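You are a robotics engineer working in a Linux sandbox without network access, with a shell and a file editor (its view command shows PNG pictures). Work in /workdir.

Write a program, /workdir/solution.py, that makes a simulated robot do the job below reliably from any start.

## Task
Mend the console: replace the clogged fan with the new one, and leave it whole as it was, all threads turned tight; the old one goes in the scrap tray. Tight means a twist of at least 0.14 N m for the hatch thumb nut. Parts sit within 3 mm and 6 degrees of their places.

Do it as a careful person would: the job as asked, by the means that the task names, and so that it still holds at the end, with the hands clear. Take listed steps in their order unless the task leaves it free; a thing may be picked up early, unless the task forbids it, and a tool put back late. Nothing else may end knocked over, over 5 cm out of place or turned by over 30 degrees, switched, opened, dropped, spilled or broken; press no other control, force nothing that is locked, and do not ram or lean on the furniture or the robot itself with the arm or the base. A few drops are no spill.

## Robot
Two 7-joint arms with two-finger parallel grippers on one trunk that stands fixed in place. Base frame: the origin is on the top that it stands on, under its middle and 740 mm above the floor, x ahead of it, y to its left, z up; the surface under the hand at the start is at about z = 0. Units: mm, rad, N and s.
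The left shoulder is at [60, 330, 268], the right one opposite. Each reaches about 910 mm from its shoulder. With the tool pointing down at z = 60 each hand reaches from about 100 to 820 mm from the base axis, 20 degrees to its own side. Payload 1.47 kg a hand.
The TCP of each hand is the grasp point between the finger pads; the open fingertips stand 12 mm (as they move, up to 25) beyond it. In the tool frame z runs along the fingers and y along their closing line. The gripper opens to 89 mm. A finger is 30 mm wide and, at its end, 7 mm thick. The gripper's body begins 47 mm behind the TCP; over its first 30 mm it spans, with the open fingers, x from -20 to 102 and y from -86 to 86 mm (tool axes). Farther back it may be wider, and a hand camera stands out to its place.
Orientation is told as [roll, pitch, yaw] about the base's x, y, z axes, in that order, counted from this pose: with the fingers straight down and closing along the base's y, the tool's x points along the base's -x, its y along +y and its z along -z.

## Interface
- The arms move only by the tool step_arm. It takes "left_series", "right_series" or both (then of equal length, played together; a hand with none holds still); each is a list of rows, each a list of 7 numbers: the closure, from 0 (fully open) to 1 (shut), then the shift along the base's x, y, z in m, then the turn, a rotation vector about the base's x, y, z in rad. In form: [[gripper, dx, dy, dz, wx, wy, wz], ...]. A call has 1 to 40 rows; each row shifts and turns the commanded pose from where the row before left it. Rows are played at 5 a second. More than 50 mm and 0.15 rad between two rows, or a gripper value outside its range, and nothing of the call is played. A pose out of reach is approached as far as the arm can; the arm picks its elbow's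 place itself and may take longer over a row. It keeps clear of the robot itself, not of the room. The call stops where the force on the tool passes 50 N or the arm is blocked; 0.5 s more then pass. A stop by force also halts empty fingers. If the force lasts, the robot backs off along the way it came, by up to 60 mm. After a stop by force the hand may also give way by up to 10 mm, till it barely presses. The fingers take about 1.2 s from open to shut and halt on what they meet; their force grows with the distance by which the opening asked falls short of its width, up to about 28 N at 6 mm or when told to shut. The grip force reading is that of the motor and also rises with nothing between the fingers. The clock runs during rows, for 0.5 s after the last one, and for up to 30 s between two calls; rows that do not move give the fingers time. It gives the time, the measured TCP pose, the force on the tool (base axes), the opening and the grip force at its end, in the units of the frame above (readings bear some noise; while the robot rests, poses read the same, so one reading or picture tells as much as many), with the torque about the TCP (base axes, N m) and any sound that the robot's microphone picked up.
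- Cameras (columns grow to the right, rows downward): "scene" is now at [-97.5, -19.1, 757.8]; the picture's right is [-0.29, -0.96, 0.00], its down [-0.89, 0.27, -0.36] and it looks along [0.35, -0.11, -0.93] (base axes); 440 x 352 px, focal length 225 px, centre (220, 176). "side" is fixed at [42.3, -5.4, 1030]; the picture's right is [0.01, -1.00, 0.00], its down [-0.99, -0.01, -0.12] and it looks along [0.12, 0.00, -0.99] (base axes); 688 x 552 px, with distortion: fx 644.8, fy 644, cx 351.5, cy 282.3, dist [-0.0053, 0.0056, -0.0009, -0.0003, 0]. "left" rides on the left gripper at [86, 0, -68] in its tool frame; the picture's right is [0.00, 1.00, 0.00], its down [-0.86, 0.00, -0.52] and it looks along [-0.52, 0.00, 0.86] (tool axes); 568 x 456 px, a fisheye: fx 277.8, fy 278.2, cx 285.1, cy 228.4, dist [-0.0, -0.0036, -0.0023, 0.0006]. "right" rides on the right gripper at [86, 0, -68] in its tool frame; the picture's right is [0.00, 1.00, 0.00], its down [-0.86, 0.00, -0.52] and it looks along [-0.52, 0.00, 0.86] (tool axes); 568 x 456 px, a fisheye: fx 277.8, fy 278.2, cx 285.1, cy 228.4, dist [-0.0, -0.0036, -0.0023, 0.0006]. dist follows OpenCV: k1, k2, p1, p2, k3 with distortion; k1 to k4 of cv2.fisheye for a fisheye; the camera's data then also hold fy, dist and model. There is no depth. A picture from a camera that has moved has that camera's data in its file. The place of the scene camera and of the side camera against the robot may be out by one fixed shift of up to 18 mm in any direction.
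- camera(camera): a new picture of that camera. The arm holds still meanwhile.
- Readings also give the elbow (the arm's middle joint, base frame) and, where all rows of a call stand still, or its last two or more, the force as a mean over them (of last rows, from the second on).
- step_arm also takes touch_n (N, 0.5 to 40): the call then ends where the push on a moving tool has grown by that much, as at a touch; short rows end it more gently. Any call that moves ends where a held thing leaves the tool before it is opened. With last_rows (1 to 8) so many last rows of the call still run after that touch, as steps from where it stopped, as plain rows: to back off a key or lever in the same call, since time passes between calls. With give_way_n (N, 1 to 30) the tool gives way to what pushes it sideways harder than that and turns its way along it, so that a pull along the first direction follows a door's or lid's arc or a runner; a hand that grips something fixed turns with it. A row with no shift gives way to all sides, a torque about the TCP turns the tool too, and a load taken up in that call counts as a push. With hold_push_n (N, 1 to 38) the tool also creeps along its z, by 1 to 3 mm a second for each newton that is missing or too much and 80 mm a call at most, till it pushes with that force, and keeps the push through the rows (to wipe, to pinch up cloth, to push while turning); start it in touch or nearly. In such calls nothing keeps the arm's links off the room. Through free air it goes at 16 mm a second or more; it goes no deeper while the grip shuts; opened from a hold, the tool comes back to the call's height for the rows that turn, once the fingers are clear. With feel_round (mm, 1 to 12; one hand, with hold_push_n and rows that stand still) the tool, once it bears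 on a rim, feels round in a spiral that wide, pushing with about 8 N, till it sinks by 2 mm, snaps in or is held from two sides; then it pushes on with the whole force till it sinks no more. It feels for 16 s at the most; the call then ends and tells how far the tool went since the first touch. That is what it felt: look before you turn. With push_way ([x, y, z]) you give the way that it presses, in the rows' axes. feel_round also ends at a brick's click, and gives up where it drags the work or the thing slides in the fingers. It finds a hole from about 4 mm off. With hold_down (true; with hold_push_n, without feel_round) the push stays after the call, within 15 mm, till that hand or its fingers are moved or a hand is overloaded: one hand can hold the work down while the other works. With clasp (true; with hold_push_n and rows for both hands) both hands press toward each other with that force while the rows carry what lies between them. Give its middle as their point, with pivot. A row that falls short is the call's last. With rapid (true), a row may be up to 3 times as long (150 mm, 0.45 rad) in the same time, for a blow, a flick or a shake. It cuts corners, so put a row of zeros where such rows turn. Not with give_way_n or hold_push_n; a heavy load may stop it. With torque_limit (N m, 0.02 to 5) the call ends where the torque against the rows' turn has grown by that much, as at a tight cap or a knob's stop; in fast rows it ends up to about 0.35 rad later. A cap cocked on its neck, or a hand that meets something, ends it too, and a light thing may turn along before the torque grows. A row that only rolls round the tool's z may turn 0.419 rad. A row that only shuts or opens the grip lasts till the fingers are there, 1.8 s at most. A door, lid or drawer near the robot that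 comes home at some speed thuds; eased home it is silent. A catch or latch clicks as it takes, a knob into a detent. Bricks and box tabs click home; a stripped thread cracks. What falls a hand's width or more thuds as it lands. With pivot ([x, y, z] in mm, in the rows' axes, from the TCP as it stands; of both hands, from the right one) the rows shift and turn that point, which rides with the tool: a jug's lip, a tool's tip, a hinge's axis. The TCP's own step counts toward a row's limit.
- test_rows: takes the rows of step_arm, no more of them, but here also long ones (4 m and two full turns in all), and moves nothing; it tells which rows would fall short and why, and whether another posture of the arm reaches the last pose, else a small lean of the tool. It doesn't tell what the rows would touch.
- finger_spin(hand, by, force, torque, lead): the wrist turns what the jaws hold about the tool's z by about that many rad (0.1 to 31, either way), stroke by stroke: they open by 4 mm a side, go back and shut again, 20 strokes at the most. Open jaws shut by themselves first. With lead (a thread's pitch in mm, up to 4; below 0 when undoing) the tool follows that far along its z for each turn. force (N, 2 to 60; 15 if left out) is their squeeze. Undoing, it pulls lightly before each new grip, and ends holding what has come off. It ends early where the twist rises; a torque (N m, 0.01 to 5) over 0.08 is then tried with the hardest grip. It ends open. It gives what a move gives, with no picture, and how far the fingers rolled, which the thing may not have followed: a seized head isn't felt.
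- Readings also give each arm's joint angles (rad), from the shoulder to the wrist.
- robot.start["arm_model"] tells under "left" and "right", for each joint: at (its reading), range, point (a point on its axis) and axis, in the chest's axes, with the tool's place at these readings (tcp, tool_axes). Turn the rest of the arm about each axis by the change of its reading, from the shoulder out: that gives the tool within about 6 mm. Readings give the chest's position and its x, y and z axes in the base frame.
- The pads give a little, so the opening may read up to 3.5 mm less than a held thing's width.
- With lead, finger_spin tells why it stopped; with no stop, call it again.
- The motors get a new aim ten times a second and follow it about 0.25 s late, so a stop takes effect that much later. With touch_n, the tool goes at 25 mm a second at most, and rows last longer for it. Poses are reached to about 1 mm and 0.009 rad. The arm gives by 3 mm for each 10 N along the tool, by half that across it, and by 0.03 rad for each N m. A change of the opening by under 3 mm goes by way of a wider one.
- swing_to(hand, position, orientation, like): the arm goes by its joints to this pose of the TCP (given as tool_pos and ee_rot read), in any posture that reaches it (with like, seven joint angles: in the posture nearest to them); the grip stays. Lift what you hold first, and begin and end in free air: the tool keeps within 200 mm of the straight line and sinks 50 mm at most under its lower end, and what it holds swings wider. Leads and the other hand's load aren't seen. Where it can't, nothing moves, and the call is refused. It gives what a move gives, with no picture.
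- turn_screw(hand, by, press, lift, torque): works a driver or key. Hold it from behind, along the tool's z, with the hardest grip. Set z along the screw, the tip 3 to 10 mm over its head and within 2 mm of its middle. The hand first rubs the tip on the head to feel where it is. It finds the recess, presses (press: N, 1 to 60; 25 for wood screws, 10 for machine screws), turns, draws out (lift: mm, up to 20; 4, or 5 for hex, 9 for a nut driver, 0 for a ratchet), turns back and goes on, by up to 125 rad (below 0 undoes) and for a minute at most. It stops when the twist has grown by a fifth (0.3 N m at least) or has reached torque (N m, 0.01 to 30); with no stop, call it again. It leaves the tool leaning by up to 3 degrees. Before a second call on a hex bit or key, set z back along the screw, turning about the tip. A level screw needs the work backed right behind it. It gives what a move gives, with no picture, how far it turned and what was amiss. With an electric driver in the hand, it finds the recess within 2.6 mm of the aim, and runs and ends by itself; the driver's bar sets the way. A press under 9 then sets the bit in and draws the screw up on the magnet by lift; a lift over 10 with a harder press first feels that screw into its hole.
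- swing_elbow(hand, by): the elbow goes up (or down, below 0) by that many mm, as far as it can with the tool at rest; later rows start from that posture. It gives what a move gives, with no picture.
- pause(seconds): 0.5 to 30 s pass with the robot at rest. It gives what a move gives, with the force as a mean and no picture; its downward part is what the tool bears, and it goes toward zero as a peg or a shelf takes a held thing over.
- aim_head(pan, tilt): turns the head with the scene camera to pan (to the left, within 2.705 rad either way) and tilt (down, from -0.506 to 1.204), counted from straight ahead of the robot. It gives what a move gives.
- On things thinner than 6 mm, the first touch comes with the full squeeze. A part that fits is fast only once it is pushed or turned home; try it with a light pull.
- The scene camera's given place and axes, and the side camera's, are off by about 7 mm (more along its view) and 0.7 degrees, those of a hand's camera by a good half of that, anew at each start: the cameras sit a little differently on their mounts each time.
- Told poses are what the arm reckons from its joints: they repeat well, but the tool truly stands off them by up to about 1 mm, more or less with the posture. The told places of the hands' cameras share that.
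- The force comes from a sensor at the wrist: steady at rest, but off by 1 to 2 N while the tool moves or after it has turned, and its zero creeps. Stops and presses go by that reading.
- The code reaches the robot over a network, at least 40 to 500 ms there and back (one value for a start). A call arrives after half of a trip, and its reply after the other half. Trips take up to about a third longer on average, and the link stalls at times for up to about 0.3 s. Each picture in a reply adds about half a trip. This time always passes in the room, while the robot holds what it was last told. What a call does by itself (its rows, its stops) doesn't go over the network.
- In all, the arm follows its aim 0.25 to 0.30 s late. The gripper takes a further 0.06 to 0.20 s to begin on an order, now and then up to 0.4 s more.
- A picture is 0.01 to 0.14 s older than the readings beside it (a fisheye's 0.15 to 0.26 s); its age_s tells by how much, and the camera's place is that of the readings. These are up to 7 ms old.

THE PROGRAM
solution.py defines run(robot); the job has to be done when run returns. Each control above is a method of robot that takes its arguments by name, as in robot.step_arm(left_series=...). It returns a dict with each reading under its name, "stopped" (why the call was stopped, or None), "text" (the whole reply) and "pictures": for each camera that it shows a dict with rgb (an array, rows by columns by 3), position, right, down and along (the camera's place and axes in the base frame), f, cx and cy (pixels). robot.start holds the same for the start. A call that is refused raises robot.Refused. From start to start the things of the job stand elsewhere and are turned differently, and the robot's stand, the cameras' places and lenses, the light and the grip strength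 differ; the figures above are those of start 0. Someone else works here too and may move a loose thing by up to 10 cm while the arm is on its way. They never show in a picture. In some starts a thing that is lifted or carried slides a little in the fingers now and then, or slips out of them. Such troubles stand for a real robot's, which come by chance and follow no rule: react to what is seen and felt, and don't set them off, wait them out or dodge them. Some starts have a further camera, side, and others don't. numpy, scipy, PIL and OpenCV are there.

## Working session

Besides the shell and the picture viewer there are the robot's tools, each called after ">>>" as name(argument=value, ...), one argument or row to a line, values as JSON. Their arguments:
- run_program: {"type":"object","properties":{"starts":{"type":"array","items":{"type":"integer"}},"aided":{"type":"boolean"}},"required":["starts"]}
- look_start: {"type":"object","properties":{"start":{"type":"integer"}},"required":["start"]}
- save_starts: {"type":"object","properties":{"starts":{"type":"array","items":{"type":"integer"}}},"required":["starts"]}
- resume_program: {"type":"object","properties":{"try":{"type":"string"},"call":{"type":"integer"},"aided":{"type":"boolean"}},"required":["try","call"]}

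Start 0 reads:
time_s: 0.0
left_tool_pos: [374.0, 272.3, 362.5]
left_ee_rot: [0.0, 0.0, 0.0]
left_contact_force: [0.0, 0.0, 0.0]
left_ft_torque: [0.0, 0.0, 0.0]
left_width: 88.9
left_grasp_force: 0.1
left_joint angles: [1.417, -0.873, -0.728, 2.101, -0.543, 1.738, -2.344]
left_elbow: [63.9, 532.0, 487.0]
right_tool_pos: [383.4, -77.2, 343.0]
right_ee_rot: [0.0, 0.0, 0.0]
right_contact_force: [0.0, 0.0, 0.0]
right_ft_torque: [0.0, 0.0, 0.0]
right_width: 88.9
right_grasp_force: 0.1
right_joint angles: [0.744, -0.23, -0.07, 1.955, -0.016, 1.419, -2.464]
right_elbow: [51.1, -343.8, 565.1]
chest position: [-0.1, 0.0, 267.9]
chest axes: [[1.0, 0.0004, 0.0], [-0.0004, 1.0, 0.0], [0.0, 0.0, 1.0]]
head pan, tilt: [-0.297, 1.201]
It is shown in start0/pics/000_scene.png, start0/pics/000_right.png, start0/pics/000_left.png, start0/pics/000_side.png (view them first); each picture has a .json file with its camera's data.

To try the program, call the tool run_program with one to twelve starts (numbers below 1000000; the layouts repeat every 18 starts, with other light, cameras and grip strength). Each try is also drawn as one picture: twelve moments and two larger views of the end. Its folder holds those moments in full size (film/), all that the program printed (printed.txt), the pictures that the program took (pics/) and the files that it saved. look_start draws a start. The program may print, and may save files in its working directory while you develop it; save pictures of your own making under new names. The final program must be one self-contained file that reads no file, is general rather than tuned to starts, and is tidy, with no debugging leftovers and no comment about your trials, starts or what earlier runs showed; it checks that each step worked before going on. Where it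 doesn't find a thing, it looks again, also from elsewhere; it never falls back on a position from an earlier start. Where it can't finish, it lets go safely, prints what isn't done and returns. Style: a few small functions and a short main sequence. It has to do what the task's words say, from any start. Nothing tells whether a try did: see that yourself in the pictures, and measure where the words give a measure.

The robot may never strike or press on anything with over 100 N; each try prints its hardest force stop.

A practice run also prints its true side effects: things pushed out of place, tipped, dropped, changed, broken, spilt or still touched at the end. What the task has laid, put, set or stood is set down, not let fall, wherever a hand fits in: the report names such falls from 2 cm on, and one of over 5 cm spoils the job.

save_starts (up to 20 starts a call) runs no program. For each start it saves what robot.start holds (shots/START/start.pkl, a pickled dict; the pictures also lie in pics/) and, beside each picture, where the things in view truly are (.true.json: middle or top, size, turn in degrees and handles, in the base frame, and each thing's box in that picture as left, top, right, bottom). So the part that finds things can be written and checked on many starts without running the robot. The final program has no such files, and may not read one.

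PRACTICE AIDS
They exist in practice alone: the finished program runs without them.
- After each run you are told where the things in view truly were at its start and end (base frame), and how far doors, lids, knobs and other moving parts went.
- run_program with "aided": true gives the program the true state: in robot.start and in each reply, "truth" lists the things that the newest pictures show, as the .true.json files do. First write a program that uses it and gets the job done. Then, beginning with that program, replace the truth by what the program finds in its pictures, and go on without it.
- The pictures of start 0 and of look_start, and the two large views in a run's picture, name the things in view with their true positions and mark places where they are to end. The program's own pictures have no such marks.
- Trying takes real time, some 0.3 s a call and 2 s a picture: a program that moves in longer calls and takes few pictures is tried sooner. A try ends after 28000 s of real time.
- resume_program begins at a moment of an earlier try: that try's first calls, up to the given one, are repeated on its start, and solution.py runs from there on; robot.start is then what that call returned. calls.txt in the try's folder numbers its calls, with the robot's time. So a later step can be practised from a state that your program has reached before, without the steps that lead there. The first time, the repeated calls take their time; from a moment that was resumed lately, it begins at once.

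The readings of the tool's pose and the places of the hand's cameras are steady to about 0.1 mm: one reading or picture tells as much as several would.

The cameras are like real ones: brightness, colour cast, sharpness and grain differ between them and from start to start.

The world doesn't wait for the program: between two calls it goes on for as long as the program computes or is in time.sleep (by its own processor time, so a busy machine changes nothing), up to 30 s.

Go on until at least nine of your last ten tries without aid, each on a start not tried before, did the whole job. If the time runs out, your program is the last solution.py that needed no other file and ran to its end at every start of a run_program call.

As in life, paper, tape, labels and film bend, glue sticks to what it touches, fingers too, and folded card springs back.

```bash
cd /workdir; ls -laR . | head -50; for f in start0/pics/*.json; do echo $f; cat $f; echo; done; nproc; free -g; python3 -c "import cv2, scipy, numpy, sys; print(cv2.__version__, scipy.__version__, numpy.__version__, sys.version)"
```

```text
.:
total 16
drwxr-xr-x  4 agent agent 4096 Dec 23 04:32 .
drwxr-xr-x 22 root  root  4096 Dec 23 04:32 ..
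drwxr-xr-x  2 agent agent 4096 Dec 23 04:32 pics
drwxr-xr-x  3 agent agent 4096 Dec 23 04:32 start0

./pics:
total 8
drwxr-xr-x 2 agent agent 4096 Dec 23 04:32 .
drwxr-xr-x 4 agent agent 4096 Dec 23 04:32 ..

./start0:
total 12
drwxr-xr-x 3 agent agent 4096 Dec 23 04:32 .
drwxr-xr-x 4 agent agent 4096 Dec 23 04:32 ..
drwxr-xr-x 2 agent agent 4096 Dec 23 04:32 pics

./start0/pics:
total 1380
drwxr-xr-x 2 agent agent   4096 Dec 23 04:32 .
drwxr-xr-x 3 agent agent   4096 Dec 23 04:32 ..
-rw-r--r-- 1 agent agent    267 Jan  1  1970 000_left.json
-rw-r--r-- 1 agent agent 330542 Jan  1  1970 000_left.png
-rw-r--r-- 1 agent agent    267 Jan  1  1970 000_right.json
-rw-r--r-- 1 agent agent 344140 Jan  1  1970 000_right.png
-rw-r--r-- 1 agent agent    195 Jan  1  1970 000_scene.json
-rw-r--r-- 1 agent agent 257421 Jan  1  1970 000_scene.png
-rw-r--r-- 1 agent agent    272 Jan  1  1970 000_side.json
-rw-r--r-- 1 agent agent 447069 Jan  1  1970 000_side.png
start0/pics/000_left.json
{"position": [288.5, 272.5, 430.1], "right": [-0.0012, 1.0, 0.0015], "down": [0.8561, 0.0004, 0.5168], "along": [0.5168, 0.0019, -0.8561], "f": 277.8, "cx": 285.1, "cy": 228.4, "fy": 278.2, "dist": [-0.0, -0.0036, -0.0023, 0.0006], "model": "fisheye", "age_s": 0.187}
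start0/pics/000_right.json
{"position": [296.7, -77.1, 411.1], "right": [-0.0009, 1.0, 0.0014], "down": [0.8564, 0.0001, 0.5164], "along": [0.5164, 0.0018, -0.8564], "f": 277.8, "cx": 285.1, "cy": 228.4, "fy": 278.2, "dist": [-0.0, -0.0036, -0.0023, 0.0006], "model": "fisheye", "age_s": 0.194}
start0/pics/000_scene.json
{"position": [-97.5, -19.1, 757.8], "right": [-0.2915, -0.9566, 0.0], "down": [-0.8916, 0.2717, -0.3624], "along": [0.3466, -0.1056, -0.932], "f": 224.9, "cx": 220.0, "cy": 176.0, "age_s": 0.029}
start0/pics/000_side.json
{"position": [42.3, -5.4, 1030.0], "right": [0.0113, -0.9999, 0.0], "down": [-0.9923, -0.0112, -0.123], "along": [0.123, 0.0014, -0.9924], "f": 644.8, "cx": 351.5, "cy": 282.3, "fy": 644.0, "dist": [-0.0053, 0.0056, -0.0009, -0.0003, 0], "model": "radial", "age_s": 0.106}
2
               total        used        free      shared  buff/cache   available
Mem:               3           0           3           0           0           3
Swap:              0           0           0
4.12.0 1.16.1 2.3.5 3.13.15 (main, Aug  5 2026, 12:25:43) [GCC 15.3.0]
```

View /workdir/start0/pics/000_scene.png

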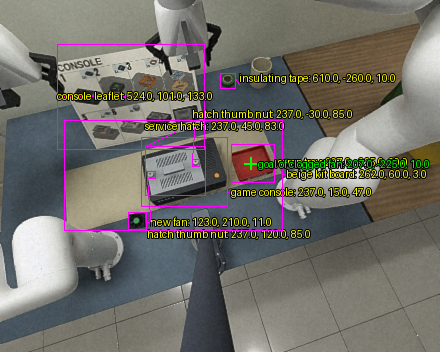

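View /workdir/start0/pics/000_side.png

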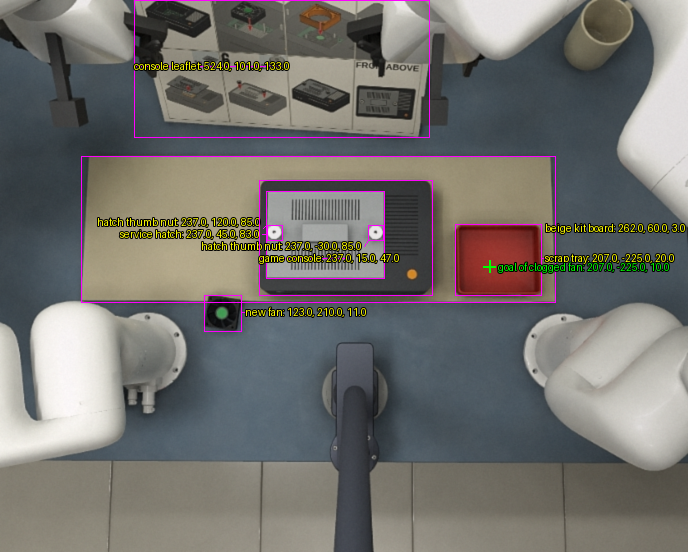

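View /workdir/start0/pics/000_right.png

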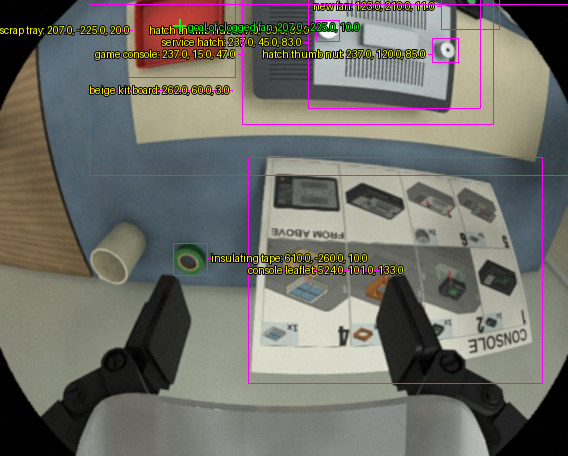

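View /workdir/start0/pics/000_left.png

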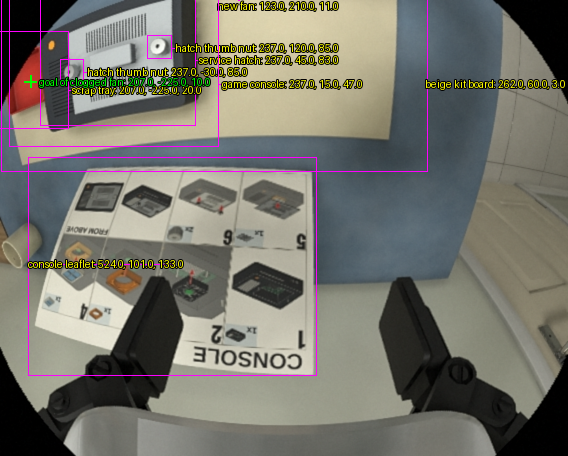

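>>> save_starts(
  starts=[0,1,2,3,4,5,6,7,8,9,10,11,12,13,14,15,16,17],
)

```text
shots/0: start.pkl, pics/000_scene.true.json, pics/000_right.true.json, pics/000_left.true.json, pics/000_side.true.json
shots/1: start.pkl, pics/000_scene.true.json, pics/000_right.true.json, pics/000_left.true.json, pics/000_side.true.json
shots/2: start.pkl, pics/000_scene.true.json, pics/000_right.true.json, pics/000_left.true.json, pics/000_side.true.json
shots/3: start.pkl, pics/000_scene.true.json, pics/000_right.true.json, pics/000_left.true.json, pics/000_side.true.json
shots/4: start.pkl, pics/000_scene.true.json, pics/000_right.true.json, pics/000_left.true.json, pics/000_side.true.json
shots/5: start.pkl, pics/000_scene.true.json, pics/000_right.true.json, pics/000_left.true.json, pics/000_side.true.json
shots/6: start.pkl, pics/000_scene.true.json, pics/000_right.true.json, pics/000_left.true.json, pics/000_side.true.json
shots/7: start.pkl, pics/000_scene.true.json, pics/000_right.true.json, pics/000_left.true.json, pics/000_side.true.json
shots/8: start.pkl, pics/000_scene.true.json, pics/000_right.true.json, pics/000_left.true.json, pics/000_side.true.json
shots/9: start.pkl, pics/000_scene.true.json, pics/000_right.true.json, pics/000_left.true.json, pics/000_side.true.json
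shots/10: start.pkl, pics/000_scene.true.json, pics/000_right.true.json, pics/000_left.true.json, pics/000_side.true.json
shots/11: start.pkl, pics/000_scene.true.json, pics/000_right.true.json, pics/000_left.true.json, pics/000_side.true.json
shots/12: start.pkl, pics/000_scene.true.json, pics/000_right.true.json, pics/000_left.true.json, pics/000_side.true.json
shots/13: start.pkl, pics/000_scene.true.json, pics/000_right.true.json, pics/000_left.true.json, pics/000_side.true.json
shots/14: start.pkl, pics/000_scene.true.json, pics/000_right.true.json, pics/000_left.true.json, pics/000_side.true.json
shots/15: start.pkl, pics/000_scene.true.json, pics/000_right.true.json, pics/000_left.true.json, pics/000_side.true.json
shots/16: start.pkl, pics/000_scene.true.json, pics/000_right.true.json, pics/000_left.true.json, pics/000_side.true.json
shots/17: start.pkl, pics/000_scene.true.json, pics/000_right.true.json, pics/000_left.true.json, pics/000_side.true.json
```

```bash
cd /workdir; ls shots/0 shots/0/pics; cat shots/0/pics/000_scene.true.json; echo; python3 -c "
import pickle,numpy as np
s=pickle.load(open('shots/0/start.pkl','rb'))
for k,v in s.items():
    if k=='pictures':
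        for c,p in v.items(): print(c,{a:(b.shape if a=='rgb' else b) for a,b in p.items()})
    else: print(k,repr(v))
"
```

```text
shots/0:
pics
start.pkl

shots/0/pics:
000_left.json
000_left.png
000_left.true.json
000_right.json
000_right.png
000_right.true.json
000_scene.json
000_scene.png
000_scene.true.json
000_side.json
000_side.png
000_side.true.json
{"time_s": 0.0, "things": [{"name": "new fan", "centre": [123.0, 210.0, 11.0], "size": [50.0, 50.0, 15.0], "yaw": -8.0, "tilt": 7, "foot_top_z": [0.0, 22.0], "box": [128, 212, 146, 229]}, {"name": "service hatch", "centre": [237.0, 45.0, 83.0], "size": [176.0, 132.0, 19.0], "yaw": -90.0, "tilt": 0, "foot_top_z": [74.0, 93.0], "box": [145, 146, 205, 195]}, {"name": "hatch thumb nut", "centre": [237.0, 120.0, 85.0], "size": [22.0, 22.0, 17.0], "yaw": -90.0, "tilt": 0, "foot_top_z": [77.0, 94.0], "box": [147, 171, 155, 178]}, {"name": "hatch thumb nut", "centre": [237.0, -30.0, 85.0], "size": [22.0, 22.0, 17.0], "yaw": -90.0, "tilt": 0, "foot_top_z": [77.0, 94.0], "box": [192, 159, 199, 166]}, {"name": "scrap tray", "top": [207.0, -225.0, 10.0], "size": [120.0, 100.0], "yaw": -90.0}, {"name": "console leaflet", "centre": [524.0, 101.0, 133.0], "size": [420.0, 193.0, 265.0], "yaw": -94.0, "tilt": 0, "foot_top_z": [0.0, 265.0], "box": [57, 44, 204, 149]}, {"name": "game console", "centre": [237.0, 15.0, 47.0], "size": [260.0, 170.0, 82.0], "yaw": -90.0, "tilt": 0, "foot_top_z": [6.0, 88.0], "box": [141, 137, 227, 206]}, {"name": "beige kit board", "centre": [262.0, 60.0, 3.0], "size": [760.0, 240.0, 6.0], "yaw": -90.0, "tilt": 0, "foot_top_z": [0.0, 6.0], "box": [64, 120, 282, 230]}, {"name": "scrap tray", "centre": [207.0, -225.0, 20.0], "size": [130.0, 110.0, 28.0], "yaw": -90.0, "tilt": 0, "foot_top_z": [6.0, 34.0],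 "box": [231, 144, 274, 182]}, {"name": "insulating tape", "centre": [610.0, -260.0, 10.0], "size": [62.0, 62.0, 19.0], "yaw": -90.0, "tilt": 0, "foot_top_z": [0.0, 19.0], "box": [220, 73, 235, 88]}]}
stopped None
text 'time_s: 0.0\nleft_tool_pos: [374.0, 272.3, 362.5]\nleft_ee_rot: [0.0, 0.0, 0.0]\nleft_contact_force: [0.0, 0.0, 0.0]\nleft_ft_torque: [0.0, 0.0, 0.0]\nleft_width: 88.9\nleft_grasp_force: 0.1\nleft_joint angles: [1.417, -0.873, -0.728, 2.101, -0.543, 1.738, -2.344]\nleft_elbow: [63.9, 532.0, 487.0]\nright_tool_pos: [383.4, -77.2, 343.0]\nright_ee_rot: [0.0, 0.0, 0.0]\nright_contact_force: [0.0, 0.0, 0.0]\nright_ft_torque: [0.0, 0.0, 0.0]\nright_width: 88.9\nright_grasp_force: 0.1\nright_joint angles: [0.744, -0.23, -0.07, 1.955, -0.016, 1.419, -2.464]\nright_elbow: [51.1, -343.8, 565.1]\nchest position: [-0.1, 0.0, 267.9]\nchest axes: [[1.0, 0.0004, 0.0], [-0.0004, 1.0, 0.0], [0.0, 0.0, 1.0]]\nhead pan, tilt: [-0.297, 1.201]'
time_s 0.0
left_tool_pos [374.0, 272.3, 362.5]
left_ee_rot [0.0, 0.0, 0.0]
left_contact_force [0.0, 0.0, 0.0]
left_ft_torque [0.0, 0.0, 0.0]
left_width 88.9
left_grasp_force 0.1
left_joint angles [1.417, -0.873, -0.728, 2.101, -0.543, 1.738, -2.344]
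left_elbow [63.9, 532.0, 487.0]
right_tool_pos [383.4, -77.2, 343.0]
right_ee_rot [0.0, 0.0, 0.0]
right_contact_force [0.0, 0.0, 0.0]
right_ft_torque [0.0, 0.0, 0.0]
right_width 88.9
right_grasp_force 0.1
right_joint angles [0.744, -0.23, -0.07, 1.955, -0.016, 1.419, -2.464]
right_elbow [51.1, -343.8, 565.1]
chest position [-0.1, 0.0, 267.9]
chest axes [[1.0, 0.0004, 0.0], [-0.0004, 1.0, 0.0], [0.0, 0.0, 1.0]]
head pan, tilt [-0.297, 1.201]
scene {'position': array([-97.5, -19.1, 757.8]), 'right': array([-0.2915, -0.9566,  0.    ]), 'down': array([-0.8916,  0.2717, -0.3624]), 'along': array([ 0.3466, -0.1056, -0.932 ]), 'f': 224.9, 'cx': 220.0, 'cy': 176.0, 'age_s': 0.029, 'rgb': (352, 440, 3)}
right {'position': array([296.7, -77.1, 411.1]), 'right': array([-9.0e-04,  1.0e+00,  1.4e-03]), 'down': array([8.564e-01, 1.000e-04, 5.164e-01]), 'along': array([ 0.5164,  0.0018, -0.8564]), 'f': 277.8, 'cx': 285.1, 'cy': 228.4, 'fy': 278.2, 'dist': array([-0.    , -0.0036, -0.0023,  0.0006]), 'model': 'fisheye', 'age_s': 0.194, 'rgb': (456, 568, 3)}
left {'position': array([288.5, 272.5, 430.1]), 'right': array([-0.0012,  1.    ,  0.0015]), 'down': array([8.561e-01, 4.000e-04, 5.168e-01]), 'along': array([ 0.5168,  0.0019, -0.8561]), 'f': 277.8, 'cx': 285.1, 'cy': 228.4, 'fy': 278.2, 'dist': array([-0.    , -0.0036, -0.0023,  0.0006]), 'model': 'fisheye', 'age_s': 0.187, 'rgb': (456, 568, 3)}
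side {'position': array([  42.3,   -5.4, 1030. ]), 'right': array([ 0.0113, -0.9999,  0.    ]), 'down': array([-0.9923, -0.0112, -0.123 ]), 'along': array([ 0.123 ,  0.0014, -0.9924]), 'f': 644.8, 'cx': 351.5, 'cy': 282.3, 'fy': 644.0, 'dist': array([-0.0053,  0.0056, -0.0009, -0.0003,  0.    ]), 'model': 'radial', 'age_s': 0.106, 'rgb': (552, 688, 3)}
arm_model {'left': {'at': [1.41791, -0.87197, -0.7278, 2.10155, -0.5428, 1.7387, -2.34433], 'range': [[-3.05433, 3.05433], [-2.02458, 2.05949], [-3.05433, 3.05433], [-0.05236, 3.15905], [-3.05433, 3.05433], [-1.65806, 3.10669], [-3.05433, 3.05433]], 'point': [[60.0, 330.0, 0.0], [60.0, 330.0, 0.0], [25.9, 551.7, 188.5], [64.2, 532.1, 218.5], [321.1, 326.5, 341.3], [321.1, 326.5, 341.3], [374.2, 272.1, 244.3]], 'axis': [[0.0, 0.0, -1.0], [0.9883, 0.1522, 0.0], [0.1165, -0.7566, -0.6434], [0.6728, 0.5367, -0.5093], [-0.6891, 0.7051, -0.1673], [0.7152, 0.6989, 0.0], [-0.0001, 0.0001, 1.0]], 'slides': [False, False, False, False, False, False, False], 'tcp': [374.2, 272.1, 94.5], 'tool_axes': [[-1.0, -0.0004, -0.0001], [-0.0004, 1.0, -0.0001], [0.0001, -0.0001, -1.0]]}, 'right': {'at': [0.74351, -0.23108, -0.07034, 1.95407, -0.01571, 1.4186, -2.4644], 'range': [[-3.05433, 3.05433], [-2.02458, 2.05949], [-3.05433, 3.05433], [-0.05236, 3.15905], [-3.05433, 3.05433], [-1.65806, 3.10669], [-3.05433, 3.05433]], 'point': [[60.0, -330.0, 0.0], [60.0, -330.0, 0.0], [10.6, -375.4, 285.3], [50.6, -343.6, 297.2], [324.4, -125.0, 321.7], [324.4, -125.0, 321.7], [383.5, -77.4, 224.7]], 'axis': [[0.0, 0.0, 1.0], [-0.6769, 0.7361, 0.0], [-0.1685, -0.155, 0.9734], [-0.6248, 0.7806, 0.0161], [0.7701, 0.6195, -0.1521], [-0.6268, 0.7792, 0.0006], [-0.0007, 0.0001, -1.0]], 'slides': [False, False, False, False, False, False, False], 'tcp': [383.4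, -77.4, 74.9], 'tool_axes': [[-1.0, -0.0003, 0.0007], [-0.0003, 1.0, 0.0001], [-0.0007, 0.0001, -1.0]]}}
```

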